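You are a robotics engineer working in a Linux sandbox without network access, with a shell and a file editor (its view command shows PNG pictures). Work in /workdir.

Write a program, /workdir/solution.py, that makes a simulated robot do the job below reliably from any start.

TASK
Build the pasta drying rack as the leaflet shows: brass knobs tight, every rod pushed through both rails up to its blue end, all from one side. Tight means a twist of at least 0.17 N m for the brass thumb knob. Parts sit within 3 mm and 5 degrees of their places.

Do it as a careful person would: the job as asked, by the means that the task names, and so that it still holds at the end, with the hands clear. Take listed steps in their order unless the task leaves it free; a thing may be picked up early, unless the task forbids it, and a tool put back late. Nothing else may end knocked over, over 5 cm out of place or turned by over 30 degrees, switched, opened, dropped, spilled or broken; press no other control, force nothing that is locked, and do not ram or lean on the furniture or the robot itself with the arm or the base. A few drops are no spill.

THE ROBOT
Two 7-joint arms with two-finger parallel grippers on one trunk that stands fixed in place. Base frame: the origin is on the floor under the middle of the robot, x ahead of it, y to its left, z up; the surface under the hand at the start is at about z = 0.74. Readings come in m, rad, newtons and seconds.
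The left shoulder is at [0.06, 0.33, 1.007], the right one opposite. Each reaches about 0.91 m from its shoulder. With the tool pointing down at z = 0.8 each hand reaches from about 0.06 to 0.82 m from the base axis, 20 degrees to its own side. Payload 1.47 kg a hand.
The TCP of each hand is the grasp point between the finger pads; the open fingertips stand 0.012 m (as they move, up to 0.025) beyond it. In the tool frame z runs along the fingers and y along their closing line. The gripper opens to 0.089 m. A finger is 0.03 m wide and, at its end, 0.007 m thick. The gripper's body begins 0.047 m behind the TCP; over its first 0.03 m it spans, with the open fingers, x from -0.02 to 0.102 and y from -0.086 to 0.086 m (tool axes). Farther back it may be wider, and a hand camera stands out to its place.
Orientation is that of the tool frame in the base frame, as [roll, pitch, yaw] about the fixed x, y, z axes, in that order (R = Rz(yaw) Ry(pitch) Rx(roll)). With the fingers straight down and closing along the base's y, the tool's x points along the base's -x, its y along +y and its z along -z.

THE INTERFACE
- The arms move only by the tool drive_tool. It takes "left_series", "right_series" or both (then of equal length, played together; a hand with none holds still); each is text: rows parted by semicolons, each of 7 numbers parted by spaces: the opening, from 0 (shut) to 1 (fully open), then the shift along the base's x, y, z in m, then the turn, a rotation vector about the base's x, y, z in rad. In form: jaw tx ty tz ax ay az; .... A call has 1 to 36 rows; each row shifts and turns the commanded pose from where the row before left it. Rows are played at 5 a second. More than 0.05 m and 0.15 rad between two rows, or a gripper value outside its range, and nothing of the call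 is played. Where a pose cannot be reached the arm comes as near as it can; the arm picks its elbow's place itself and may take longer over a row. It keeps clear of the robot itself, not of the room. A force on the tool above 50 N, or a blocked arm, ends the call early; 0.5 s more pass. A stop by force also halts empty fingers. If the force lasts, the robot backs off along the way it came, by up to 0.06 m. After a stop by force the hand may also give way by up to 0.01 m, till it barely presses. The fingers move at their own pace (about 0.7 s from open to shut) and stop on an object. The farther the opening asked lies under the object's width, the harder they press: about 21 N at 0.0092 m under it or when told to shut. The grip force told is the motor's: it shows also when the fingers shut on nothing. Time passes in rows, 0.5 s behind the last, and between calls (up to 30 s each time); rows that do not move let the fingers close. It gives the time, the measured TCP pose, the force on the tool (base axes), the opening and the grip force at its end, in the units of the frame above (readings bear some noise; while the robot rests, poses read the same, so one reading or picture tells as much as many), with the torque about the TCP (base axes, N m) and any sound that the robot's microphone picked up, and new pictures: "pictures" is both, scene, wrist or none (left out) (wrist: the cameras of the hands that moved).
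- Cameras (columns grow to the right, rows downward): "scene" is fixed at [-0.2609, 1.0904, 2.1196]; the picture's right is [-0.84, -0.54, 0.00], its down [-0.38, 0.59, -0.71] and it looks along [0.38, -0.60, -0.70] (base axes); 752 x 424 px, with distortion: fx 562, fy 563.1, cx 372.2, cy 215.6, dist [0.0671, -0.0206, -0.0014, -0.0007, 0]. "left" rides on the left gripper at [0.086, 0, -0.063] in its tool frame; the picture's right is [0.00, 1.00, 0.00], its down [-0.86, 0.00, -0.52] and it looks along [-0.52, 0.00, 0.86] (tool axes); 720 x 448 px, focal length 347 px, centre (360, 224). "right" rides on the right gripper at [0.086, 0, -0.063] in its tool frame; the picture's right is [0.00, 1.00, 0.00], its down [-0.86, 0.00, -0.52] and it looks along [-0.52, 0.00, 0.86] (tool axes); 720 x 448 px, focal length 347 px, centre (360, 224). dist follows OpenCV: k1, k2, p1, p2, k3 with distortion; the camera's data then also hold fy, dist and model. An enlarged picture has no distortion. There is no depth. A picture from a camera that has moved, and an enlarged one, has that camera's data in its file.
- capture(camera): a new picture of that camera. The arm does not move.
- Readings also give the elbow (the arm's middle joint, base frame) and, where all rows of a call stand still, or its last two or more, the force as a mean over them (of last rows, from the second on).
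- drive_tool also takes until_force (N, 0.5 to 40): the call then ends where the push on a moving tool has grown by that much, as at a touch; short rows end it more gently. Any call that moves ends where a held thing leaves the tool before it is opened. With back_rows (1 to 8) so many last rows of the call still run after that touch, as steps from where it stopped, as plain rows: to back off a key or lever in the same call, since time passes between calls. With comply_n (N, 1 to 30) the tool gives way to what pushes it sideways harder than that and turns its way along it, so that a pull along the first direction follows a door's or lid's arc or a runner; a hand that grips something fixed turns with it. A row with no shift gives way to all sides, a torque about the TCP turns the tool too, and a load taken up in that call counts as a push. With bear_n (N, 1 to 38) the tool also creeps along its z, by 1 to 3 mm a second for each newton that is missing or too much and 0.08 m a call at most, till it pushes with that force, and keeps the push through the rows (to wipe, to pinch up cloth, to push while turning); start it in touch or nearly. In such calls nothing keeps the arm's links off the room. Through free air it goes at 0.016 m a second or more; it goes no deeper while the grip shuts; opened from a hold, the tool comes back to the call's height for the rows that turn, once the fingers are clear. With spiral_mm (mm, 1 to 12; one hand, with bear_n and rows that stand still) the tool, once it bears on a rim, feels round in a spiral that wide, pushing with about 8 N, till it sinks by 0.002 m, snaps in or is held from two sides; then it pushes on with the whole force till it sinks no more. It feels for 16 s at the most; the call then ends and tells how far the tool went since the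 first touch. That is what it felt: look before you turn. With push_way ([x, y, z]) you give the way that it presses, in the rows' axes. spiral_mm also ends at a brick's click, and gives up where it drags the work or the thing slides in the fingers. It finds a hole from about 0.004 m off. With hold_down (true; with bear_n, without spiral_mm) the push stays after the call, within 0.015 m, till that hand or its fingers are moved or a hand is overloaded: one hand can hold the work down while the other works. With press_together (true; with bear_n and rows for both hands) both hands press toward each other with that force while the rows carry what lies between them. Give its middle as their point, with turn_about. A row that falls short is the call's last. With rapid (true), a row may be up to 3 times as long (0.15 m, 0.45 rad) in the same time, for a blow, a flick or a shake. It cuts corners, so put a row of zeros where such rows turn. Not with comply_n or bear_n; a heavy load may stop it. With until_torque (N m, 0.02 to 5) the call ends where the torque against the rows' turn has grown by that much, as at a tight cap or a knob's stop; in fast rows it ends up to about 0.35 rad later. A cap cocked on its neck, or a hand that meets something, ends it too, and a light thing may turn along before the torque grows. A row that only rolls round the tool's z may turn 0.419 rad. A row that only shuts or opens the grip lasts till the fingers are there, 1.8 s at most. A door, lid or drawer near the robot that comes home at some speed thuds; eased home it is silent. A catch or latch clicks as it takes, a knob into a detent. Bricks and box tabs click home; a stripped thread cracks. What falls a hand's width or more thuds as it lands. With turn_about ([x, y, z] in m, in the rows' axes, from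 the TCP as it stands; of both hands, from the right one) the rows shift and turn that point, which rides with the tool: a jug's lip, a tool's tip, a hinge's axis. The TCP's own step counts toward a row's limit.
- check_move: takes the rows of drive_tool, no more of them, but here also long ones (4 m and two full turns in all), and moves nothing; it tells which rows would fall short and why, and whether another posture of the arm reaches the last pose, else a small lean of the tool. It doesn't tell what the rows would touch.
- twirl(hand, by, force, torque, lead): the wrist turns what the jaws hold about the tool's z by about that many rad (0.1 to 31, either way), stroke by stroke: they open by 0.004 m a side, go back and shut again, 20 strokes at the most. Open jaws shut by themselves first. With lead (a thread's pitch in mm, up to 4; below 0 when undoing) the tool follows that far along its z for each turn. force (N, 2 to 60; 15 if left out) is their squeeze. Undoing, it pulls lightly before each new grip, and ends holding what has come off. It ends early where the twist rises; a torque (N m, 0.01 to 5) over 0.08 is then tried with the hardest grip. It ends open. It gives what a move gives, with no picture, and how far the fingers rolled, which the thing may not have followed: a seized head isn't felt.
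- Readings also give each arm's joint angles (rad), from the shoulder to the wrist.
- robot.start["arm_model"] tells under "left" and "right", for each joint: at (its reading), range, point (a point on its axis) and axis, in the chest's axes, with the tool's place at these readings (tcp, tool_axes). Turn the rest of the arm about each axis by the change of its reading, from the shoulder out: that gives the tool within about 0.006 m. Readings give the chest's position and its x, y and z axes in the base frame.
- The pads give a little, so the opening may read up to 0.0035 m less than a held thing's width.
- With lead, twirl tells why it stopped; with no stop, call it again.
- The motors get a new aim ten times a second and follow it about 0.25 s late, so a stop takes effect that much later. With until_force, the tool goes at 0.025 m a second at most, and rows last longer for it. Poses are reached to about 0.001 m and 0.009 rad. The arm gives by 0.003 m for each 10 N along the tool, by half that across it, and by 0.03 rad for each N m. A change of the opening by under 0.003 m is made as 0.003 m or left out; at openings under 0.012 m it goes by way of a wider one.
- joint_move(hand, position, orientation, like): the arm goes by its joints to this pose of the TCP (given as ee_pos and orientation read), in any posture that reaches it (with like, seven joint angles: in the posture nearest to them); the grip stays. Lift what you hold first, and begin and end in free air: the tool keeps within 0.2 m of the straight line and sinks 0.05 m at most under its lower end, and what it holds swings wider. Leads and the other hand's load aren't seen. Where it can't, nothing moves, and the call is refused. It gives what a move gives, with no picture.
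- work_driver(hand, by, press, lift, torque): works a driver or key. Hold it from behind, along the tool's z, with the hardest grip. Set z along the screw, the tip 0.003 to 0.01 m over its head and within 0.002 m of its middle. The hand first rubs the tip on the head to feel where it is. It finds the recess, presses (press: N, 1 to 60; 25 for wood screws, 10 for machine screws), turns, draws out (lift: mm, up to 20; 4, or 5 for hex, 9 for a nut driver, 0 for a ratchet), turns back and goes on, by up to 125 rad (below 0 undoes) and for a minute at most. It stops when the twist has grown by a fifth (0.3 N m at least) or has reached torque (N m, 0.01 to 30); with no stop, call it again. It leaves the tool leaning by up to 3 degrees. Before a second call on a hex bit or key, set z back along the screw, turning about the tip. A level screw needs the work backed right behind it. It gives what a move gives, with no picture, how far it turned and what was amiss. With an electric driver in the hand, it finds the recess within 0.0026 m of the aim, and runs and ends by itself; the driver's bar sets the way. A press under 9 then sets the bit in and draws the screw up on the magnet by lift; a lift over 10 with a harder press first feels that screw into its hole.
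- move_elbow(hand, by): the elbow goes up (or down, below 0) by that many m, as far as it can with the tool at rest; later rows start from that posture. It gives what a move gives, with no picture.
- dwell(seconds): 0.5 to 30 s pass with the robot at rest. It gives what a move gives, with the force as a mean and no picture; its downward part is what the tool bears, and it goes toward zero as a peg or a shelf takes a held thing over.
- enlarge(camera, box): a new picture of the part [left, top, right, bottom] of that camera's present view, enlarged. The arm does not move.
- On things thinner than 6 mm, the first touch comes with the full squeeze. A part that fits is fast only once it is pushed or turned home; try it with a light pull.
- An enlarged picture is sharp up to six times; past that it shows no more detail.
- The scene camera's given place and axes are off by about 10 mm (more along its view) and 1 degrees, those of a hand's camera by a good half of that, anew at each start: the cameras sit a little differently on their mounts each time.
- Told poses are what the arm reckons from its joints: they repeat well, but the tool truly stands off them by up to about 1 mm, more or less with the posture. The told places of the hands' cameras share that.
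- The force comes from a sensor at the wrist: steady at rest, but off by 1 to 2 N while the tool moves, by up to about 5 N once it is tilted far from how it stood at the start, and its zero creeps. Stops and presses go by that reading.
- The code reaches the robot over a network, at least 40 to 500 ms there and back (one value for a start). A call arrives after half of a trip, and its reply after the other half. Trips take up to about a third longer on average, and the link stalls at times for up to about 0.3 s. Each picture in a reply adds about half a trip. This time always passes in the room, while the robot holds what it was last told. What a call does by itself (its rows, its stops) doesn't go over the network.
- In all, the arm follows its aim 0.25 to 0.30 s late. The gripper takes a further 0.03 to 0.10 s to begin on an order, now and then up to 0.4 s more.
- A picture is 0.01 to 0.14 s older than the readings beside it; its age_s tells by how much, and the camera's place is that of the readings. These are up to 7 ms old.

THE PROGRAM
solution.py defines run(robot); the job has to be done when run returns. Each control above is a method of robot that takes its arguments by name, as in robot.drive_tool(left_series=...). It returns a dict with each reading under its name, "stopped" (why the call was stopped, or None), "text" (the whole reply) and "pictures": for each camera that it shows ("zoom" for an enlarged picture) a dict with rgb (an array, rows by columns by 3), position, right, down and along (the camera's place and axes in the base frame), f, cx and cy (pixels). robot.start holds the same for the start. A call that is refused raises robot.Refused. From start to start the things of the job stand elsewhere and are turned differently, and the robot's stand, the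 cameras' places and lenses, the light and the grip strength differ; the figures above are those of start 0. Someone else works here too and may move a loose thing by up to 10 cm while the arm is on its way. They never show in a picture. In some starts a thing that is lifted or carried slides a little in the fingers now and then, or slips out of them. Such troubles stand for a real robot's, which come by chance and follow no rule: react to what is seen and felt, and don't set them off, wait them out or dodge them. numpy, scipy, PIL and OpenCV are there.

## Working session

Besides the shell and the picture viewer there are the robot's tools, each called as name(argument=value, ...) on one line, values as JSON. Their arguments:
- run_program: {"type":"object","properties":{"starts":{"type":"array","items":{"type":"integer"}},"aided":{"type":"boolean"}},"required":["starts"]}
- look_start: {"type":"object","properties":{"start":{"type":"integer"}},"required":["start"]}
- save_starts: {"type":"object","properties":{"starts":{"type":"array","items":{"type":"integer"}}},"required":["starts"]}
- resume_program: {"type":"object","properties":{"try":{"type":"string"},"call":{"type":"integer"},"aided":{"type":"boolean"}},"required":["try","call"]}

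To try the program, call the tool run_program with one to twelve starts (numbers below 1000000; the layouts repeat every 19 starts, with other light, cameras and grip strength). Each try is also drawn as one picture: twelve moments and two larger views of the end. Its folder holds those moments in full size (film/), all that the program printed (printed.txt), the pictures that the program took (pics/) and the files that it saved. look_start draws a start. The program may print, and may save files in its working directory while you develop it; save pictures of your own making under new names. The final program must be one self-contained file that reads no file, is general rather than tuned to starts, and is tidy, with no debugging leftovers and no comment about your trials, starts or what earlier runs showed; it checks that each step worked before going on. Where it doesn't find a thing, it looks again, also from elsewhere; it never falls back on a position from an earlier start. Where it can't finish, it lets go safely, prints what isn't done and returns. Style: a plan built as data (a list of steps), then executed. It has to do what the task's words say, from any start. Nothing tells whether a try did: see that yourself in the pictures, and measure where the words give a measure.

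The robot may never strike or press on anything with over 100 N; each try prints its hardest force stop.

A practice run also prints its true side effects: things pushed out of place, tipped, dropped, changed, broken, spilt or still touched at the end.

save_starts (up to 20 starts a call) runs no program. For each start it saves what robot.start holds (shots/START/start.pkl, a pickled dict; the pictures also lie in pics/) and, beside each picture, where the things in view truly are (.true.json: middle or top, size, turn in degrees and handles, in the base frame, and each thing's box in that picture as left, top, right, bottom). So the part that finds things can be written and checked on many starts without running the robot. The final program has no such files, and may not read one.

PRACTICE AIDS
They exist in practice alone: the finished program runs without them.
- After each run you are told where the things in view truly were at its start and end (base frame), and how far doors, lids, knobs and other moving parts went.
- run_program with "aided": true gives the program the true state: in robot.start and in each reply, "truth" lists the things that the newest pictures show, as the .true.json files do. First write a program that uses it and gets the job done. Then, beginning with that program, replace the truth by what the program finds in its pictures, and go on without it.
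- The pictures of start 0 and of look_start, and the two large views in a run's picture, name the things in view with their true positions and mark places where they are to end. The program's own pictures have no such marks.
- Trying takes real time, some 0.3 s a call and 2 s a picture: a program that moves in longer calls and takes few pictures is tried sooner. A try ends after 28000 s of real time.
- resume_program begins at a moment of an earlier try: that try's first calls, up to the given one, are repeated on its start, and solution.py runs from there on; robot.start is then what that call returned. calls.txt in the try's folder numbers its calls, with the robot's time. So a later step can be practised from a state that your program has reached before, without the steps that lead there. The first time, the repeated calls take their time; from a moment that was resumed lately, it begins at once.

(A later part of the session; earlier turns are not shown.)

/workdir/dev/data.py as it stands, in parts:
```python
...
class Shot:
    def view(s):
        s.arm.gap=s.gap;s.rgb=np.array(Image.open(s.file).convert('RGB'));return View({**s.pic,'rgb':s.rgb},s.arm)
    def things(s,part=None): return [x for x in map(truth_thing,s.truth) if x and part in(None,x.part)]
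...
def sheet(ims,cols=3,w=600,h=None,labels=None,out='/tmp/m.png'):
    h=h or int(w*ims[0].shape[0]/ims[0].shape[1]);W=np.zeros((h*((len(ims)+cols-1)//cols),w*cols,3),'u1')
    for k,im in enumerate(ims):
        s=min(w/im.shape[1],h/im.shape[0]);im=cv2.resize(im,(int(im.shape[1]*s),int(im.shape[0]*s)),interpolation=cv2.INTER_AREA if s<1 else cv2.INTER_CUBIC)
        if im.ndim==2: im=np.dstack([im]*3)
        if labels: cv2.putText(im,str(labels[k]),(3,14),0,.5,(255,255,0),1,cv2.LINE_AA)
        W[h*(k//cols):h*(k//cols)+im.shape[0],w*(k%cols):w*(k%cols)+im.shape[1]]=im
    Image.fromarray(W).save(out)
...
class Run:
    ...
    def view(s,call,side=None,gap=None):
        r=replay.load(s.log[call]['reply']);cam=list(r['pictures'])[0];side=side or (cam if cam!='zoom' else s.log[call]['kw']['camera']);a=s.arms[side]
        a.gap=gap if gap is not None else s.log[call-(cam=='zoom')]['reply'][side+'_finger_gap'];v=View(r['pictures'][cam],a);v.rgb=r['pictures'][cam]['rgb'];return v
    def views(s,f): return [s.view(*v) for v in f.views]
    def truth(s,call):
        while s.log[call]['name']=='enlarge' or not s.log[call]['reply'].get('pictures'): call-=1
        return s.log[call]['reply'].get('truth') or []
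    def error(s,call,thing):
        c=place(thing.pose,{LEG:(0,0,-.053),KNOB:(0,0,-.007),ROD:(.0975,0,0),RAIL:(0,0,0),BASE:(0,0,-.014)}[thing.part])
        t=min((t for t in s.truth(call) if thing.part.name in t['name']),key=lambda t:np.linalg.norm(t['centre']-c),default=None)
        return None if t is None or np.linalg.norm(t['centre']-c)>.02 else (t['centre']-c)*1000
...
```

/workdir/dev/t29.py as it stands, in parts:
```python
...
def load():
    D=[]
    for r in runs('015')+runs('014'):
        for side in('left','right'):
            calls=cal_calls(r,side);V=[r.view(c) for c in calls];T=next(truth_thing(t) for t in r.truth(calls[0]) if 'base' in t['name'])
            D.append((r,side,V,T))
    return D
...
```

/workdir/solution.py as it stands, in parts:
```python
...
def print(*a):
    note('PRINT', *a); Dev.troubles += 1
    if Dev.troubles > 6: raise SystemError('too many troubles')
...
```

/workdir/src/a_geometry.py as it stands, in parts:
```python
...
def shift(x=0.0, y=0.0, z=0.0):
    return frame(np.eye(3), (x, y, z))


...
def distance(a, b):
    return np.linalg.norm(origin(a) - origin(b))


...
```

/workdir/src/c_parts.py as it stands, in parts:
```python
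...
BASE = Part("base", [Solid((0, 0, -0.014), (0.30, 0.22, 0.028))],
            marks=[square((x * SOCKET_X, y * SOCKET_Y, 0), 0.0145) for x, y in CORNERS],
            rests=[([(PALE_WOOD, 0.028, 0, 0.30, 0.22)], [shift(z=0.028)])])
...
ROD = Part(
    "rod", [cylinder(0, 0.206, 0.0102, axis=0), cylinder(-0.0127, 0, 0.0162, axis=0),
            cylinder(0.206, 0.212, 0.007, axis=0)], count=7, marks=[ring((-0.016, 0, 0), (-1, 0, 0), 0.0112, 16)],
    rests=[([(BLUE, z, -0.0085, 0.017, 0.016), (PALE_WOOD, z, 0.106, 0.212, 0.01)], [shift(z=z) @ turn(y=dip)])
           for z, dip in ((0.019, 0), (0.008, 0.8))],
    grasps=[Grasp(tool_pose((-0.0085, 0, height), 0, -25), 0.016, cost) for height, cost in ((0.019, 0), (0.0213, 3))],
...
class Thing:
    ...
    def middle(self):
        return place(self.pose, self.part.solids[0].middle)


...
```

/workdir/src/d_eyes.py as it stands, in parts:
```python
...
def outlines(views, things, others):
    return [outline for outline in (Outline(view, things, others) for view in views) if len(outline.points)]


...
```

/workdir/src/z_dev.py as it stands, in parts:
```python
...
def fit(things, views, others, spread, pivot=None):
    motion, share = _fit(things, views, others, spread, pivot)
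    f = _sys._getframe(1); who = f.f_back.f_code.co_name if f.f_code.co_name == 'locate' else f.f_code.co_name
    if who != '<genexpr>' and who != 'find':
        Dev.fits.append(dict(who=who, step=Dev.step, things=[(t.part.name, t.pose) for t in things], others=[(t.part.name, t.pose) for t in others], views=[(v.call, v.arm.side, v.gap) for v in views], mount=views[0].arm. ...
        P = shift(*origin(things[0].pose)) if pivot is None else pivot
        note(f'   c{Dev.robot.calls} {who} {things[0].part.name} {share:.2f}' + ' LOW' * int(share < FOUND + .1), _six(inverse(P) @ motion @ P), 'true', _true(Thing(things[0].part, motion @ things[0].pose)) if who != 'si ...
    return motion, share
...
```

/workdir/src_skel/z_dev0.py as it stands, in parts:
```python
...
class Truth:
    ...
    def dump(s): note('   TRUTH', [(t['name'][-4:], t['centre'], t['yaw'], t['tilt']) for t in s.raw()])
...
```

View /tmp/m.png

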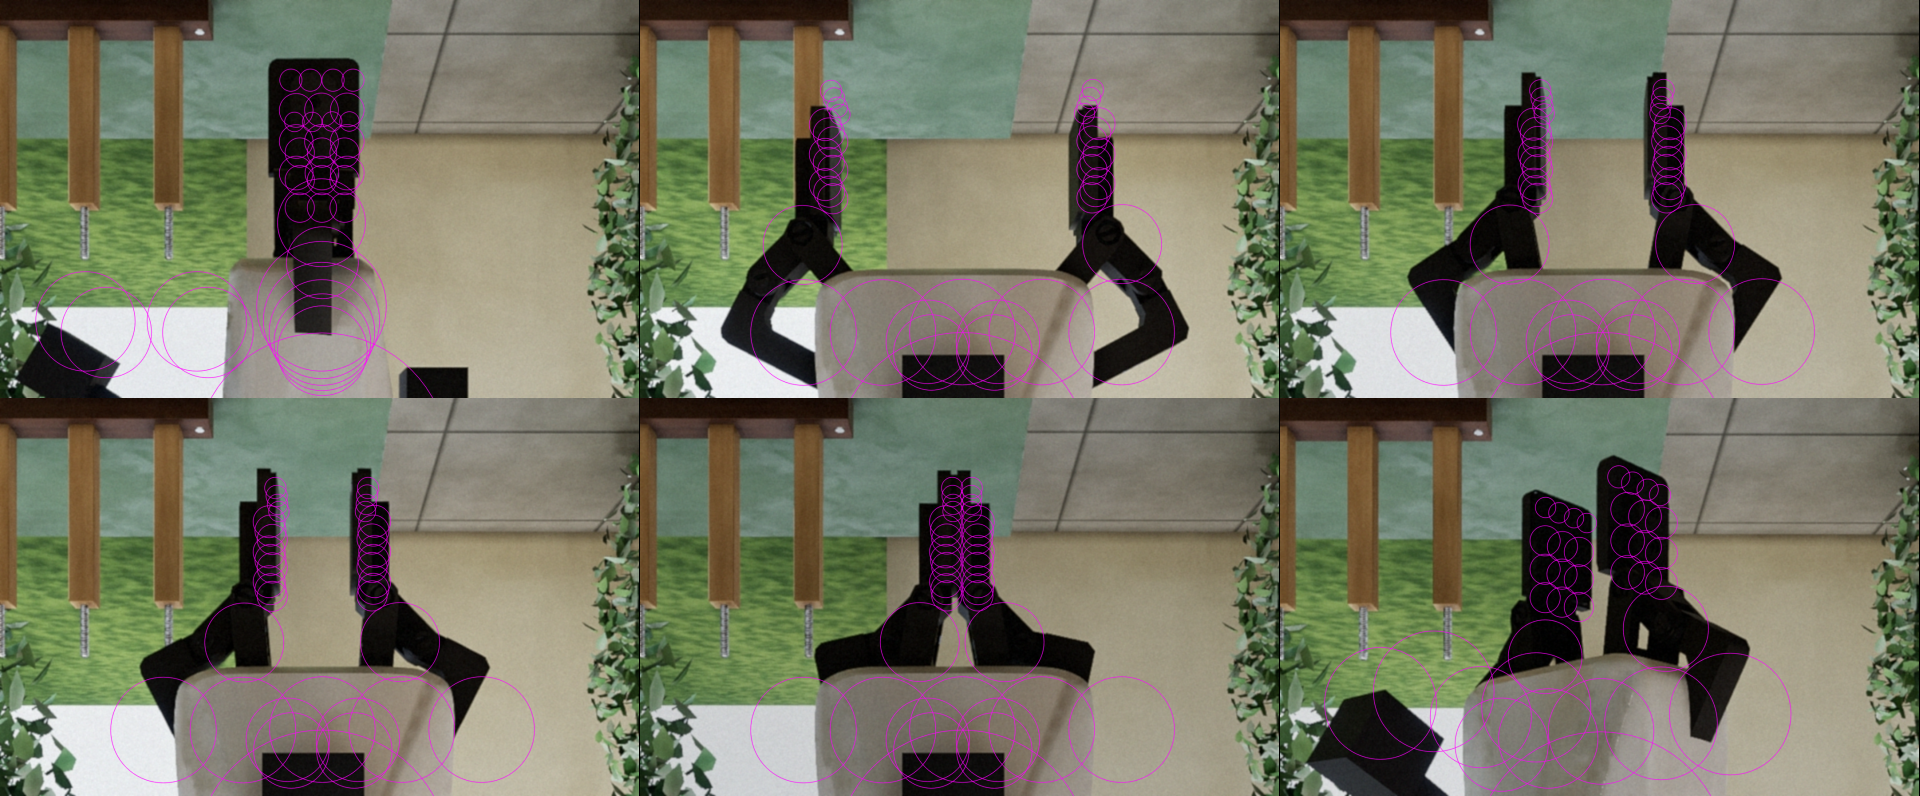

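```bash
cd /workdir; python3 - <<'E'
import pickle,numpy as np,glob
d=pickle.load(open('shots/0/start.pkl','rb'))
for j in d['arm_model']['left']['joints'] if isinstance(d['arm_model']['left'],dict) and 'joints' in d['arm_model']['left'] else [d['arm_model']['left']]: print(j)
E
grep -rl "check_move" runs/*/solution.py | head; grep -h -i "check_move\|fall short\|would" runs/00[2-9]*/printed.txt runs/01[0-2]*/printed.txt runs/*/out.txt 2>/dev/null | cut -c1-400 | sort | uniq -c | sort -rn | head -20; ls dev
```

```text
{'at': [0.88436, -0.29897, -0.59097, 2.13558, -0.17314, 1.26083, -2.77403], 'range': [[-3.05433, 3.05433], [-2.02458, 2.05949], [-3.05433, 3.05433], [-0.05236, 3.15905], [-3.05433, 3.05433], [-1.65806, 3.10669], [-3.05433, 3.05433]], 'point': [[0.06, 0.33, 0.0], [0.06, 0.33, 0.0], [0.0053, 0.3968, 0.28], [0.0543, 0.3831, 0.2928], [0.3853, 0.27, 0.2611], [0.3853, 0.27, 0.2611], [0.4562, 0.2427, 0.1641]], 'axis': [[0.0, 0.0, -1.0], [0.7735, 0.6338, 0.0], [0.1867, -0.2278, -0.9556], [0.3048, 0.9382, -0.1641], [-0.8888, 0.3421, 0.3049], [0.3592, 0.9333, -0.0001], [-0.0001, 0.0001, 1.0]], 'slides': [False, False, False, False, False, False, False], 'tcp': [0.4562, 0.2427, 0.0143], 'tool_axes': [[-1.0, -0.0002, -0.0001], [-0.0002, 1.0, -0.0001], [0.0001, -0.0001, -1.0]]}
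runs/009_start0/solution.py
runs/009_start19/solution.py
runs/009_start38/solution.py
      2      ["left hand out of reach, approached as far as the arm can: row 1 (row 1: the arm would meet the robot's body; short by 0.028 m and 0.0 rad)"] {}
      1 left hand would fall short: row 1 (row 1: the arm is stretched; short by 0.177 m and 0.0 rad; no clear posture reaches the last pose from here)
      1      call 213 t 532.0  ["left hand out of reach, approached as far as the arm can: row 7 (row 7: the arm would meet the robot's body; short by 0.041 m and 0.035 rad)"]
      1      call 147 t 340.9  ["left hand out of reach, approached as far as the arm can: row 7 (row 7: the arm would meet the robot's body; short by 0.042 m and 0.052 rad)"]
      1      call 125 t 280.6  ["left hand out of reach, approached as far as the arm can: row 10 (row 10: the arm would meet the robot's body; short by 0.005 m and 0.0 rad)"]
      1      ["left hand out of reach, approached as far as the arm can: row 5 (row 5: the arm would meet the robot's body; short by 0.03 m and 0.0 rad)"] {}
      1      ["left hand out of reach, approached as far as the arm can: row 4 (row 4: the arm would meet the robot's body; short by 0.009 m and 0.052 rad)", "left joints allow a turn about the tool's z of: [0.524, 0.0]"]
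      1      ["left hand out of reach, approached as far as the arm can: row 3 (row 3: the arm would meet the robot's body; short by 0.033 m and 0.0 rad)"] {}
      1      ["left hand out of reach, approached as far as the arm can: row 3 (row 3: the arm would meet the robot's body; short by 0.028 m and 0.0 rad)"] {}
      1      ["left hand out of reach, approached as far as the arm can: row 3 (row 3: the arm would meet the robot's body; short by 0.02 m and 0.017 rad)"] {}
      1      ["left hand out of reach, approached as far as the arm can: row 3 (row 3: the arm would meet the robot's body; short by 0.008 m and 0.0 rad)"] {}
      1      ["left hand out of reach, approached as far as the arm can: row 2 (row 2: the arm would meet the robot's body; short by 0.019 m and 0.14 rad)"] {}
      1      ["left hand out of reach, approached as far as the arm can: row 1 (row 1: the arm would meet the robot's body; short by 0.043 m and 0.0 rad)"] {}
      1      ["left hand out of reach, approached as far as the arm can: row 1 (row 1: the arm would meet the robot's body; short by 0.042 m and 0.0 rad)"] {}
      1      ["left hand out of reach, approached as far as the arm can: row 1 (row 1: the arm would meet the robot's body; short by 0.003 m and 0.122 rad)"] {}
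cal0.py
cal1.py
data.py
e1.py
e2.py
e3.py
e4.py
e5.py
e6.py
e7.py
explib.py
fake.py
leaf.py
leaf2.py
meas.py
reach.py
replay.py
t10.py
t11.py
t12.py
t13.py
t14.py
t15.py
t16.py
t17.py
t18.py
t2.py
t20.py
t21.py
t22.py
t23.py
t24.py
t25.py
t26.py
t27.py
t28.py
t29.py
t3.py
t30.py
t31.py
t32.py
t33.py
t34.py
t35.py
t36.py
t37.py
t4.py
t5.py
t6.py
t7.py
t8.py
t9.py
t_cal.py
t_col.py
t_col2.py
t_det.py
t_lens.py
v0.py
```

```bash
cd /workdir; grep -h -B3 -A2 "slipped\|sits badly" runs/01[345]*/out.txt | cut -c1-260 | grep -v TRUTH | head -120
```

```text
    check leg [0.1 0.5 0. ] yaw -95.0 -5 tilt 0
===  mount ('leg', (-1, -1)) t 141.8 call 69
grasp leg 1.31 lean [0. 0. 0.] rolls -7 41 room 0.011
MISHAP the part slipped out of the fingers t 155.1
--
===  mount ('rail', 1) t 199.5 call 112
grasp rail 1.06 lean [-0.  0.  0.] rolls 35 29 room 0.064
   call 118 t 210.4 ['stopped in row 4 (left hand): the held thing left the tool; the commanded pose is now the measured one']
MISHAP the part slipped out of the fingers t 210.4
--
   hold left [0.618 0.414 0.749] cost 0.0 lean [-0.  0.] roll 21 32
   c268 inspect knob 0.82 [ 0.4  0.6  0.  -0.  -0.1 -0.1] true -
     call 271 t 791.4  ['stopped in row 4 (left hand): the held thing left the tool; the commanded pose is now the measured one']
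PRINT Trouble in mount: the part slipped out of the fingers
   c276 track_rack base 0.99 [ 0.4  3.1 -0.1  0.   0.   0.8] true [ 1.1 -0.2  0.1] tilt 0
```

```bash
cd /workdir/dev; cat > t38.py <<'E'
from data import *
ims=[]
for name in('015_start49','015_start44'):
    r=Run(name)
    fs=[f for f in r.fits if f.who=='inspect' and f.part is ROD]
    print(name,[(f.call,f.things[0].middle().round(3).tolist()) for f in fs])
    for f in (fs[0],fs[-1]): ims.append(r.views(f)[0].rgb)
    calls=[i for i,l in enumerate(r.log) if (l.get('tag') or '').startswith('survey') and l['reply'].get('pictures')]
    ims+= [r.view(calls[1]).rgb,r.view(calls[2]).rgb]
sheet(ims,4,480)
print({t['name']:(t['centre'],t.get('size')) for t in r.truth(calls[1])})
E
python3 t38.py
```

```text
015_start49 [(296, [0.494, -0.284, 0.759]), (317, [0.536, -0.283, 0.759]), (384, [0.577, -0.285, 0.76]), (405, [0.62, -0.283, 0.759]), (426, [0.661, -0.282, 0.759]), (447, [0.705, -0.283, 0.759]), (468, [0.747, -0.282, 0.759])]
015_start44 [(301, [0.393, -0.233, 0.759]), (324, [0.435, -0.232, 0.758]), (345, [0.475, -0.232, 0.759]), (386, [0.519, -0.233, 0.759]), (417, [0.559, -0.234, 0.759]), (448, [0.603, -0.233, 0.759]), (501, [0.645, -0.233, 0.759])]
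{'pasta rack base': ([0.496, 0.035, 0.754], [0.22, 0.3, 0.028]), 'rack leg': ([0.638, 0.445, 0.836], [0.018, 0.018, 0.18]), 'rack rail': ([0.523, 0.295, 0.753], [0.018, 0.286, 0.026]), 'drying rod': ([0.646, -0.237, 0.759], [0.016, 0.016, 0.229]), 'brass thumb knob': ([0.792, 0.291, 0.747], [0.024, 0.023, 0.014])}
```

View /tmp/m.png

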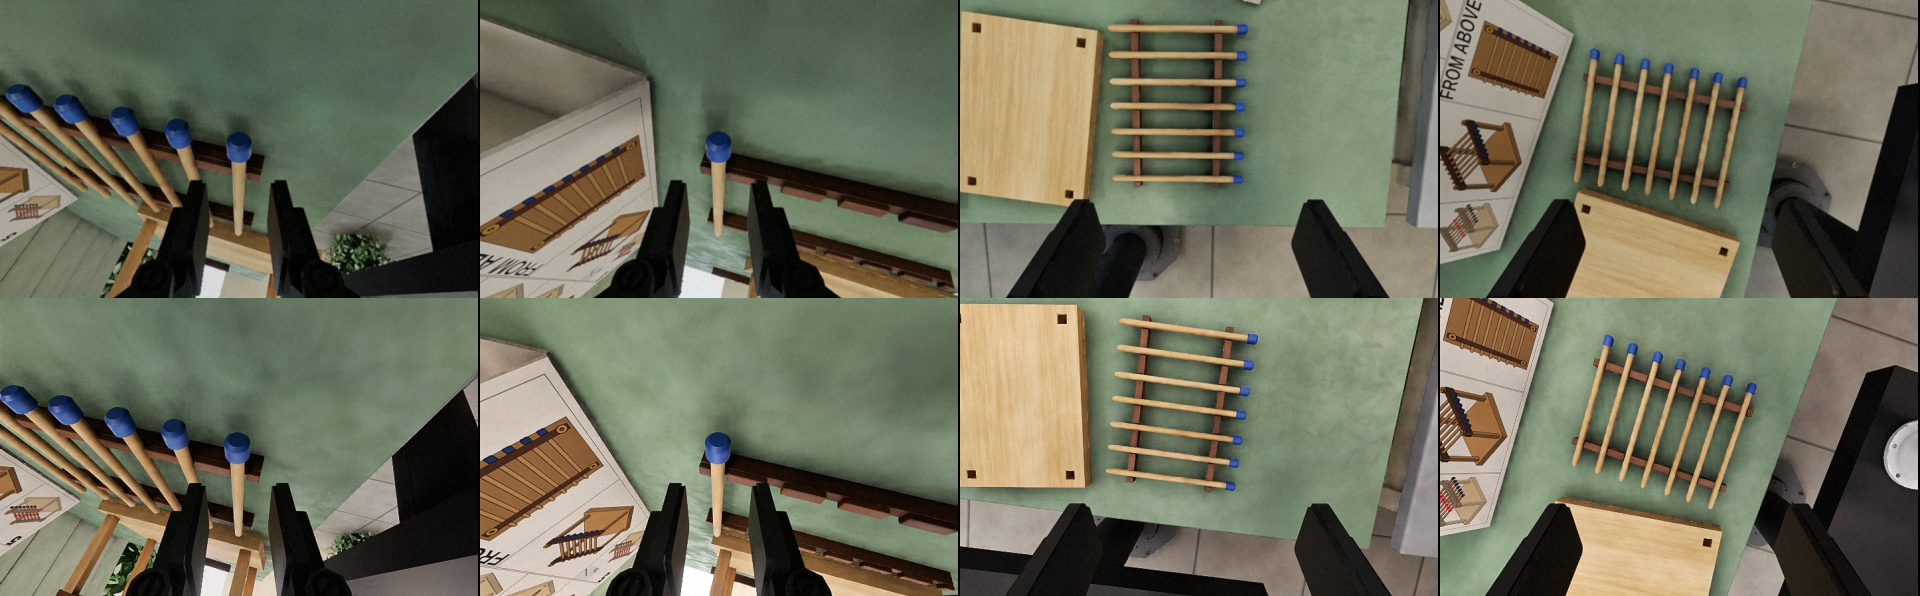

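```bash
cd /workdir/dev; cat leaf2.py | head -30; cat > t39.py <<'E'
from data import *
ims=[np.array(Image.open(f'/workdir/shots/{i}/pics/000_scene.png').convert('RGB'))[60:380,130:650] for i in (0,2,5,7,11,16)]
sheet(ims,3,640)
E
python3 t39.py
```

```text
import numpy as np,pickle,cv2
def go(i,off,BL,BR,TL,TR):
    p=pickle.load(open(f'shots/{i}/start.pkl','rb'))['pictures']['scene']
    K=np.array([[p['f'],0,p['cx']],[0,p.get('fy',p['f']),p['cy']],[0,0,1]])
    R=np.array([p['right'],p['down'],p['along']]).T;o=np.array(p['position'])
    def ray(u):
        u=(np.array(u,float)-off)/1.05
        return R@np.r_[cv2.undistortPoints(u.reshape(1,1,2),K,np.array(p.get('dist',[0]*5),float)).ravel(),1]
    b=[o+ray(u)*(0.74-o[2])/ray(u)[2] for u in(BL,BR)]
    n=b[1]-b[0];w=np.linalg.norm(n);n/=w
    for q,u in zip(b,(TL,TR)):
        d=ray(u);t=o+d*((q-o)@n)/(d@n);print(i,'w',round(w,3),q.round(3),(t-q).round(3))
go(12,(0,0),(437,260),(643,385),(495,114),(740,204))
go(18,(789,470),(1225,720),(1474,815),(1283,562),(1564,580))
```

View /tmp/m.png

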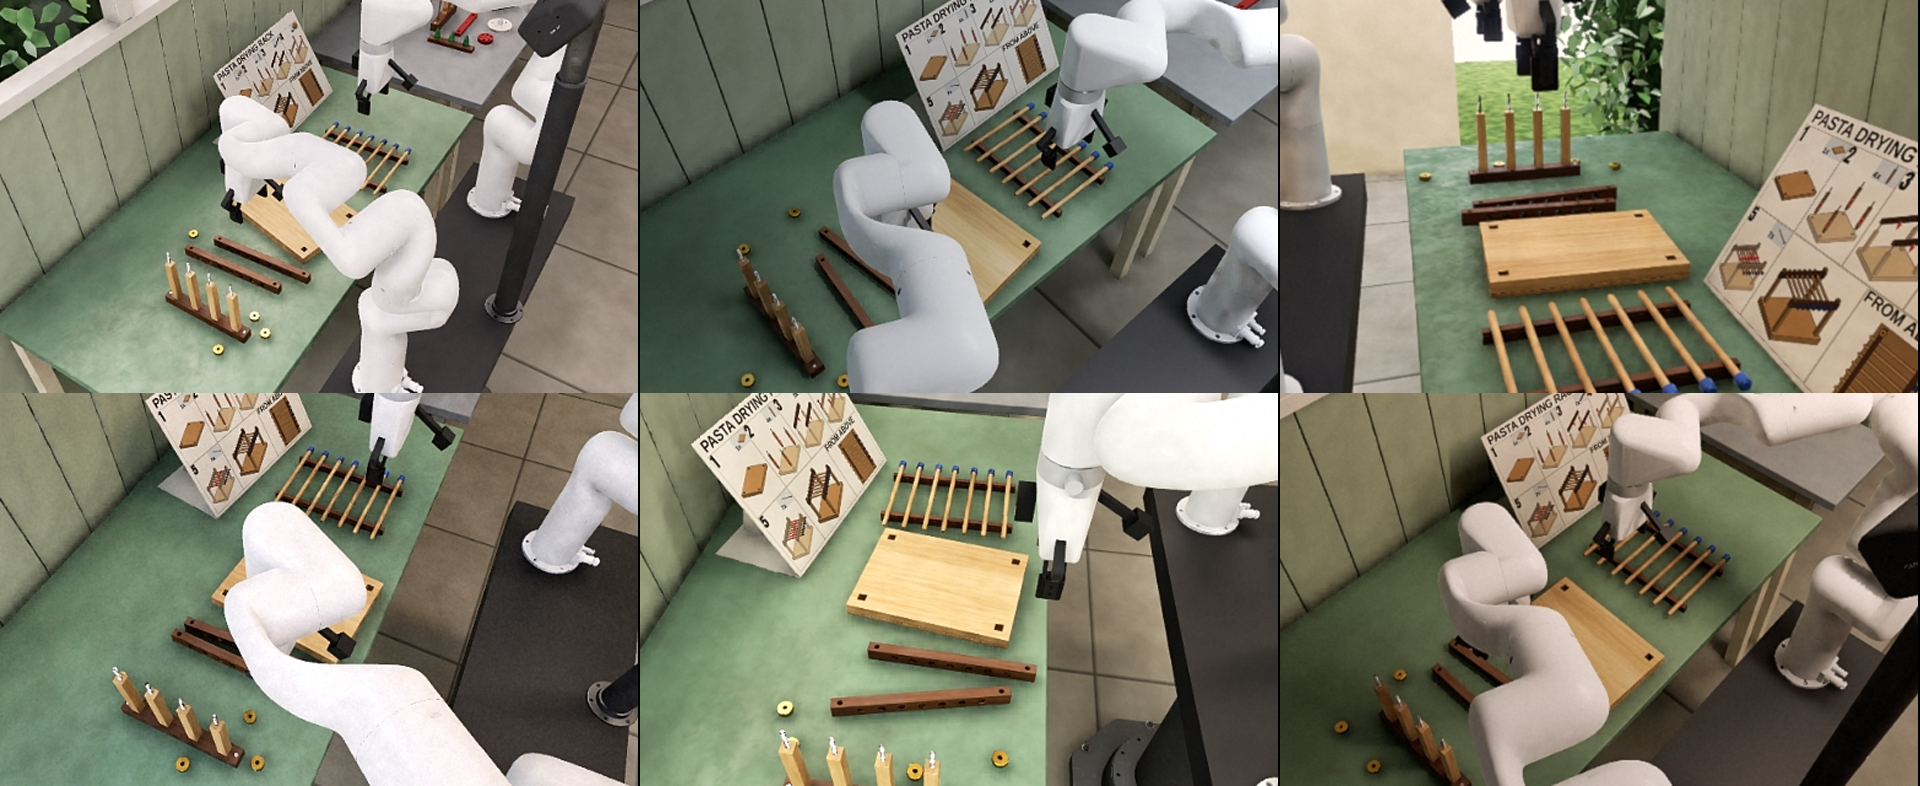

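```bash
cd /workdir/dev; cat > t40.py <<'E'
from data import *
M=pickle.load(open('/tmp/mounts.pkl','rb'));out=[]
for n in sys.argv[1:]:
    r=Run('015_start'+n)
    for h in r.arms: r.arms[h].mount=M[r.name,h]
    fs=[f for f in r.fits if f.who=='track_rack']
    for k,f in enumerate(fs):
        if k%2 and f.share>.85: continue
        V=r.views(f);m,s=fit(f.things,V,f.others,f.spread)
        e=r.error(f.call,Thing(BASE,m@f.things[0].pose))
        # false start: 12 mm off
        T=[Thing(BASE,shift(x=.012)@m@f.things[0].pose)];m2,s2=fit(T,V,f.others,f.spread);d2=distance(m2@T[0].pose,m@f.things[0].pose)
        L=outlines(V,f.things,f.others)
        out.append((n,f.call,f.step,round(f.share,2),round(s,2),None if e is None else e.round(1),round(s2,2),round(d2*1000,1),len(L[0].points) if L else 0))
pickle.dump(out,open(f'/tmp/t40_{sys.argv[1]}.pkl','wb'))
E
python3 t40.py 40 42 43 45 46 47 & python3 t40.py 44 48 49 50 51 41; wait; python3 - <<'E'
import pickle,numpy as np
o=pickle.load(open('/tmp/t40_40.pkl','rb'))+pickle.load(open('/tmp/t40_44.pkl','rb'))
print(len(o),np.percentile([x[4] for x in o],[1,5,10,25,50]))
for x in o:
    if x[4]<.82 or x[5] is None or np.abs(x[5][:2]).max()>2.5: print(x)
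f=[x for x in o if x[7]>2.5];print('false',len(f),np.percentile([x[6] for x in f],[10,50,75,90,99]),np.percentile([x[4]-x[6] for x in f],[1,10,50,75,90,99]))
print(np.percentile([x[8] for x in o],[1,5,10,50]))
E
```

```text
251 [0.18 0.55 0.81 0.9  0.94]
('42', 49, 'draw_in ', np.float64(0.56), np.float64(0.44), None, np.float64(0.55), np.float64(14.7), 220)
('42', 57, 'mount leg (1, -1)', np.float64(0.76), np.float64(0.55), None, np.float64(0.57), np.float64(20.3), 79)
('42', 63, 'mount leg (1, -1)', np.float64(0.75), np.float64(0.54), None, np.float64(0.9), np.float64(25.4), 77)
('42', 69, 'mount leg (1, -1)', np.float64(0.73), np.float64(0.56), array([16. , -3.3,  1.3]), np.float64(0.88), np.float64(14.2), 82)
('42', 75, 'mount leg (1, -1)', np.float64(0.75), np.float64(0.62), array([16.5, -3. ,  1.1]), np.float64(0.89), np.float64(14.4), 81)
('42', 99, 'mount leg (1, -1)', np.float64(0.87), np.float64(0.79), array([ 2.1, -2.2,  1.4]), np.float64(0.78), np.float64(0.9), 83)
('42', 201, 'mount rail 1', np.float64(0.97), np.float64(0.98), array([ 0.8, -3. , -0. ]), np.float64(0.98), np.float64(1.6), 50)
('42', 222, 'tighten (1, -1)', np.float64(0.99), np.float64(0.95), array([-0.3, -4.7, -0.1]), np.float64(0.98), np.float64(0.6), 27)
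('43', 50, 'mount leg (1, -1)', np.float64(0.82), np.float64(0.78), array([ 1.6, -0.5,  0.1]), np.float64(0.79), np.float64(0.1), 64)
('43', 137, 'mount leg (-1, 1)', np.float64(0.98), np.float64(0.96), array([-2.7,  0.1, -1.6]), np.float64(0.96), np.float64(0.0), 155)
('45', 182, 'tighten (1, -1)', np.float64(0.99), np.float64(0.99), array([-0.2, -4. ,  0. ]), np.float64(0.99), np.float64(1.2), 28)
('46', 514, 'mount rod -2', np.float64(0.14), np.float64(0.16), None, np.float64(0.22), np.float64(4.5), 114)
('46', 516, 'mount rod -2', np.float64(0.29), np.float64(0.14), None, np.float64(0.12), np.float64(23.7), 19)
('46', 516, 'mount rod -2', np.float64(0.59), np.float64(0.42), None, np.float64(0.27), np.float64(13.8), 54)
('46', 518, 'mount rod -2', np.float64(0.45), np.float64(0.41), None, np.float64(0.46), np.float64(23.6), 66)
('46', 520, 'mount rod -2', np.float64(0.52), np.float64(0.46), None, np.float64(0.39), np.float64(14.2), 51)
('46', 520, 'mount rod -2', np.float64(0.49), np.float64(0.47), None, np.float64(0.37), np.float64(12.3), 73)
('46', 522, 'mount rod -2', np.float64(0.6), np.float64(0.55), None, np.float64(0.55), np.float64(8.8), 44)
('46', 528, 'mount rod -2', np.float64(0.5), np.float64(0.44), None, np.float64(0.4), np.float64(13.6), 54)
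('46', 554, 'mount rod -2', np.float64(0.87), np.float64(0.81), array([ 0.2, -1.4,  0.1]), np.float64(0.8), np.float64(0.1), 94)
('46', 599, 'mount rod -2', np.float64(0.83), np.float64(0.81), array([ 0.9, -0.4, -0.5]), np.float64(0.7), np.float64(3.3), 26)
('44', 380, 'mount rod 1', np.float64(0.91), np.float64(0.8), array([ 1. , -0.4, -0.1]), np.float64(0.8), np.float64(0.7), 98)
('44', 442, 'mount rod -1', np.float64(0.8), np.float64(0.71), array([ 1.3,  0.1, -0.1]), np.float64(0.71), np.float64(0.0), 105)
('44', 473, 'mount rod -2', np.float64(0.77), np.float64(0.66), array([0.5, 0.1, 0.1]), np.float64(0.63), np.float64(0.9), 95)
('48', 111, 'mount leg (-1, 1)', np.float64(0.99), np.float64(0.94), array([ 2.6,  2.2, -0.2]), np.float64(0.94), np.float64(0.0), 70)
('48', 126, 'mount rail -1', np.float64(0.98), np.float64(0.98), array([2.1, 2.6, 0. ]), np.float64(0.98), np.float64(1.4), 53)
('48', 154, 'mount knob (1, -1)', np.float64(0.96), np.float64(0.96), array([2.6, 2.2, 0.3]), np.float64(0.96), np.float64(0.0), 57)
('48', 201, 'mount knob (1, 1)', np.float64(0.87), np.float64(0.87), array([3.3, 2. , 0. ]), np.float64(0.85), np.float64(0.1), 61)
('48', 426, 'mount rod 1', np.float64(0.9), np.float64(0.79), array([-0.2, -0.5,  0.5]), np.float64(0.79), np.float64(0.1), 107)
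('48', 462, 'mount rod 0', np.float64(0.85), np.float64(0.77), array([ 0.6, -0.8,  0.6]), np.float64(0.78), np.float64(0.1), 108)
('49', 183, 'mount knob (1, 1)', np.float64(0.88), np.float64(0.89), array([ 2.9, -1.7,  0.5]), np.float64(0.83), np.float64(2.6), 75)
('50', 131, 'mount rail 1', np.float64(0.97), np.float64(0.97), array([-2.8, -0.9,  0. ]), np.float64(0.97), np.float64(1.9), 50)
('50', 476, 'mount rod -2', np.float64(0.27), np.float64(0.21), None, np.float64(0.28), np.float64(5.4), 131)
('50', 480, 'mount rod -2', np.float64(0.23), np.float64(0.2), None, np.float64(0.22), np.float64(1.5), 135)
('50', 482, 'mount rod -2', np.float64(0.01), np.float64(0.1), None, np.float64(0.04), np.float64(12.8), 51)
('50', 482, 'mount rod -2', np.float64(0.72), np.float64(0.57), array([-0.1, -0. , -2.2]), np.float64(0.59), np.float64(0.2), 86)
('51', 324, 'mount knob (1, -1)', np.float64(0.95), np.float64(0.95), array([ 0.8, -2.6,  2. ]), np.float64(0.93), np.float64(1.7), 45)
false 24 [0.235  0.56   0.7025 0.887  0.9539] [-0.3508 -0.222   0.05    0.18    0.31    0.4493]
[27. 40. 48. 83.]
```

```bash
cd /workdir; grep -H "PRINT" runs/015*/out.txt | cut -c1-220; grep -B12 -m1 "rack is not\|hand was stopped" runs/015_start46/out.txt | cut -c1-220;  grep -B14 -m1 "rack is not\|hand was stopped" runs/015_start50/out.txt | cut -c1-220
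```

```text
runs/015_start40/out.txt:PRINT Trouble in mount: the rail is not where it was
runs/015_start40/out.txt:PRINT Trouble in mount: the knob is not in its place
runs/015_start40/out.txt:PRINT Trouble in tighten: the knob is not tight on the rail
runs/015_start40/out.txt:PRINT Trouble in tighten: the knob is not tight on the rail
runs/015_start40/out.txt:PRINT Trouble in tighten: the knob is not tight on the rail
runs/015_start41/out.txt:PRINT Trouble in mount: the fingers met something beside the rail
runs/015_start41/out.txt:PRINT Trouble in mount: the fingers met something beside the rail
runs/015_start41/out.txt:PRINT Trouble in mount: the fingers met something beside the rail
runs/015_start41/out.txt:PRINT Trouble in mount: the fingers met something beside the rail
runs/015_start41/out.txt:PRINT Trouble in mount: the fingers met something beside the rail
runs/015_start41/out.txt:PRINT Not done: rail 1, knob (1, -1), tighten knob (1, -1), knob (1, 1), tighten knob (1, 1), knob (-1, -1), tighten knob (-1, -1), knob (-1, 1), tighten knob (-1, 1), rod 3, rod 2, rod 1, rod 0,
runs/015_start42/out.txt:PRINT Trouble in mount: the leg does not go in
runs/015_start42/out.txt:PRINT Trouble in mount: the rod is not where it was
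runs/015_start42/out.txt:PRINT The rack is built.
runs/015_start43/out.txt:PRINT Trouble in mount: the leg is not in its place
runs/015_start43/out.txt:PRINT Trouble in mount: no leg lies within reach
runs/015_start43/out.txt:PRINT Trouble in mount: no leg lies within reach
runs/015_start43/out.txt:PRINT Trouble in mount: no leg lies within reach
runs/015_start43/out.txt:PRINT Trouble in mount: no leg lies within reach
runs/015_start43/out.txt:PRINT Trouble in mount: no leg lies within reach
runs/015_start43/out.txt:PRINT Not done: leg (-1, 1), rail -1, rail 1, knob (1, -1), tighten knob (1, -1), knob (1, 1), tighten knob (1, 1), knob (-1, -1), tighten knob (-1, -1), knob (-1, 1), tighten knob (-1, 1), rod 3
runs/015_start44/out.txt:PRINT Trouble in mount: the rod does not go home
runs/015_start44/out.txt:PRINT The rack is built.
runs/015_start45/out.txt:PRINT Trouble in mount: the rail is not in its place
runs/015_start45/out.txt:PRINT Trouble in mount: the knob is not where it was
runs/015_start45/out.txt:PRINT Trouble in mount: the knob is not in its place
runs/015_start45/out.txt:PRINT Trouble in tighten: the knob is not tight on the rail
runs/015_start45/out.txt:PRINT Trouble in tighten: the knob is not tight on the rail
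runs/015_start46/out.txt:PRINT Trouble in mount: the rod is not in its place
runs/015_start46/out.txt:PRINT Trouble in mount: the rod does not go in
runs/015_start47/out.txt:PRINT Trouble in mount: the left hand can't reach its aim
runs/015_start47/out.txt:PRINT Trouble in mount: the left hand can't reach its aim
runs/015_start47/out.txt:PRINT Trouble in mount: the left hand can't reach its aim
runs/015_start47/out.txt:PRINT Trouble in mount: the left hand can't reach its aim
runs/015_start47/out.txt:PRINT Trouble in mount: the left hand can't reach its aim
runs/015_start47/out.txt:PRINT Not done: knob (1, -1), tighten knob (1, -1), knob (1, 1), tighten knob (1, 1), knob (-1, -1), tighten knob (-1, -1), knob (-1, 1), tighten knob (-1, 1), rod 3, rod 2, rod 1, rod 0, rod -1,
runs/015_start48/out.txt:PRINT Trouble in mount: the part slipped out of the fingers
runs/015_start49/out.txt:PRINT The rack is built.
runs/015_start50/out.txt:PRINT Trouble in mount: the rod is not in its place
runs/015_start51/out.txt:PRINT Trouble in mount: the rail does not go in
runs/015_start51/out.txt:PRINT Trouble in mount: the rail does not go in
```

```bash
cd /workdir; grep -A45 "=== mount rod -2" runs/015_start46/out.txt | cut -c1-200 | head -50; tail -22 runs/015_start50/out.txt | cut -c1-200 | grep -v "^  File\|^    "; grep -B8 -A3 "slipped" runs/015_start48/out.txt | cut -c1-200
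```

```text
=== mount rod -2 t 1148.3 call 460
   hold right [ 0.704 -0.382  0.759] cost 0 lean [ 25. -14.] roll -72 -113
   c462 inspect rod 0.83 [ 1.2  0.8  0.1  0.  -0.6  0. ] true [ 0.8 -1.2  0.3] tilt 90
   c468 sight_load rod 0.91 [-1.6  0.9  1.5  0.1  0.3 -0.2] true [ 1.7 -0.2 -0.9] tilt 89
   c468 sight_load rod 0.88 [ 1.1  1.   0.1  0.1  0.  -0.2] true [ 1.1 -2.9 -0.1] tilt 89
   c468 track_rack base 0.93 [-0.1  1.3  0.1  0.2 -0.4 -0.2] true [ 0.  -2.5 -0.1] tilt 0
   c468 sight_seat rail 0.82 [ 0.   0.5  0.6 -0.   0.   0. ] true 
   push rod 58 home [-58.3  -0.1  -0.5   0.2   0.    0.1] free [-0.4  0.1 -0.6]
   c472 sight_load rod 0.85 [-1.7  0.   1.1 -0.  -0.8 -0. ] true [ 1.9 -1.9 -2.6] tilt 89
   c472 sight_load rod 0.82 [ 0.1 -0.   0.1  0.  -1.  -0. ] true [ 1.5 -3.7 -2. ] tilt 89
   c472 sight_seat rail 0.68 [ 0.   1.  -1.6 -0.1  0.   0.1] true 
   push rod 22 MISSED [-34.5   0.9  -0.5  -0.4  -0.2  -0.2] touch [-0.7 -1.9 -0.9]
   c477 sight_load rod 0.86 [-2.4 -0.   1.1  0.   0.1  0.6] true [ 0.7 -0.8 -0.8] tilt 89
   c477 sight_load rod 0.83 [-0.5 -0.1  0.1  0.  -0.1  0.6] true [ 0.2 -2.7 -0.2] tilt 89
   c477 sight_seat rail 0.33 LOW [-0.   0.7 -1.1 -0.1  0.  -0. ] true 
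   push rod 22 MISSED [-51.2  -1.7   1.9  -0.    0.7   0.2] touch [-0.5 -1.9 -1.1]
   c482 sight_load rod 0.88 [-2.1  0.1  1.1  0.   0.3  0.6] true [ 1.4 -0.3 -0.2] tilt 90
   c482 sight_load rod 0.83 [-0.1 -0.   0.1  0.   0.1  0.6] true [ 0.9 -2.3  0.5] tilt 90
   c482 sight_seat rail 0.45 LOW [-0.  -0.5 -1.1 -0.   0.  -0. ] true 
   push rod 22 MISSED [-52.5   0.8  -0.2  -0.1  -0.1   0.1] touch [-0.7 -1.2 -0.4]
   c487 sight_load rod 0.86 [-2.   0.1  1.   0.   0.2 -0.3] true [ 0.9 -0.6 -0.6] tilt 89
   c487 sight_load rod 0.83 [-0.1  0.1  0.1  0.  -0.  -0.3] true [ 0.4 -2.4  0. ] tilt 89
   c487 sight_seat rail 0.40 LOW [ 0.   1.9 -1.  -0.2  0.   0.1] true 
   push rod 22 MISSED [-52.4  -1.2  -0.1  -0.    0.4  -0.1] touch [-0.8 -0.9 -1. ]
   c492 sight_load rod 0.87 [-1.9  0.   1.  -0.   0.1  0.5] true [ 1.2 -0.1 -0.6] tilt 90
   c492 sight_load rod 0.85 [-0.1  0.   0.1  0.  -0.1  0.5] true [ 0.7 -1.9 -0. ] tilt 90
   c492 sight_seat rail 0.65 [-0.  -2.6 -2.7 -0.2  0.  -0.1] true 
   push rod 22 MISSED [-52.9  -0.    0.    0.1  -0.1   0.1] touch [ 1.1 -1.5 -2.5]
   c497 sight_load rod 0.87 [-1.9  0.1  1.  -0.   0.3  0.1] true [ 1.6 -0.6 -0.2] tilt 89
   c497 sight_load rod 0.84 [-0.2  0.   0.1  0.   0.1  0.1] true [ 1.1 -2.3  0.3] tilt 89
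   c497 sight_seat rail 0.64 LOW [-0.  -0.9 -2.6 -0.1  0.  -0. ] true 
   push rod 22 MISSED [-53.4   0.5   0.5   0.3   0.1   0. ] touch [-0.2 -2.  -1.3]
   c502 sight_load rod 0.89 [-1.7  0.   0.9  0.  -0.5 -0.5] true [ 1.4 -0.6 -0.8] tilt 89
   c502 sight_load rod 0.86 [-0.2 -0.   0.1  0.  -0.7 -0.4] true [ 1.  -2.  -0.3] tilt 89
   c502 sight_seat rail 0.63 LOW [ 0.  -1.1 -2.7 -0.1  0.   0.1] true 
   push rod 22 MISSED [-54.1   0.3   0.5  -0.5   0.   -0.3] touch [-1.3 -2.  -1.6]
   c507 sight_load rod 0.88 [-1.6  0.1  0.9  0.   0.3 -0.1] true [ 1.   0.4 -0.7] tilt 88
   c507 sight_load rod 0.86 [-0.1  0.1  0.1  0.   0.1 -0.1] true [ 0.7 -1.1 -0.2] tilt 88
   c507 sight_seat rail 0.45 LOW [-0.   1.9 -1.  -0.   0.   0. ] true 
   push rod 22 MISSED [-55.5  -1.3  -0.5  -0.    0.    0.4] touch [-0.2 -1.7 -0.9]
     call 511 t 1221.7  ['stopped in row 9 (right hand): the held thing left the tool; the commanded pose is now the measured one']
   c514 track_rack base 0.14 LOW [ 2.5 -1.9 -1.4  0.   0.   0.2] true [-44.4 -82.6   0.4] tilt 1
   c516 track_rack base 0.29 LOW [-2.9  0.4  0.1  0.   0.   0.3] true [-39.  -85.   -1.1] tilt 1
   c516 track_rack base 0.59 LOW [-0.1 -1.  -2.7  0.2 -0.  -0.2] true [-40.9  11.    1.7] tilt 1
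   c518 track_rack base 0.45 LOW [-2.3  4.1  1.3  0.1 -0.2  0.3] true [-38.6   6.9  -2.3] tilt 1
   c520 track_rack base 0.52 LOW [ -0.3 -10.4  -0.3   0.   -0.1   0.1] true [-40.7  21.4  -0.7] tilt 1
SystemError: time limit

END t 1404.6 calls 546
   c242 sight_seat leg 0.80 [ 0.4 -1.3  0.  -0.   0.  -0. ] true 
   c242 measure knob 0.86 [ 0.4  0.8  0.4 -0.2  0.1 -0. ] true -
     call 261 t 770.3 4.939 ['stopped: the twist at the wrist rose to the torque asked for']
   press knob -2.9 -> -4.6
=== mount knob (-1, 1) t 778.5 call 266
   hold left [0.618 0.414 0.749] cost 0.0 lean [-0.  0.] roll 21 32
   c268 inspect knob 0.82 [ 0.4  0.6  0.  -0.  -0.1 -0.1] true -
     call 271 t 791.4  ['stopped in row 4 (left hand): the held thing left the tool; the commanded pose is now the measured one']
PRINT Trouble in mount: the part slipped out of the fingers
   TRUTH [('base', [0.525, -0.033, 0.754], -96.0, 0), (' leg', [0.644, -0.13, 0.84], -98.0, 0), (' leg', [0.66, 0.039, 0.84], -98.0, 0), (' leg', [0.389, -0.105, 0.84], 172.0, 0), (' leg', [0.406, 0.0
   c276 track_rack base 0.99 [ 0.4  3.1 -0.1  0.   0.   0.8] true [ 1.1 -0.2  0.1] tilt 0
   find rod 7 of 7 16s [[0.486, -0.335, 0.759], [0.57, -0.333, 0.759], [0.444, -0.335, 0.759], [0.526, -0.332, 0.759], [0.61, -0.333, 0.759], [0.696, -0.333, 0.759], [0.654, -0.334, 0.759]]
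```

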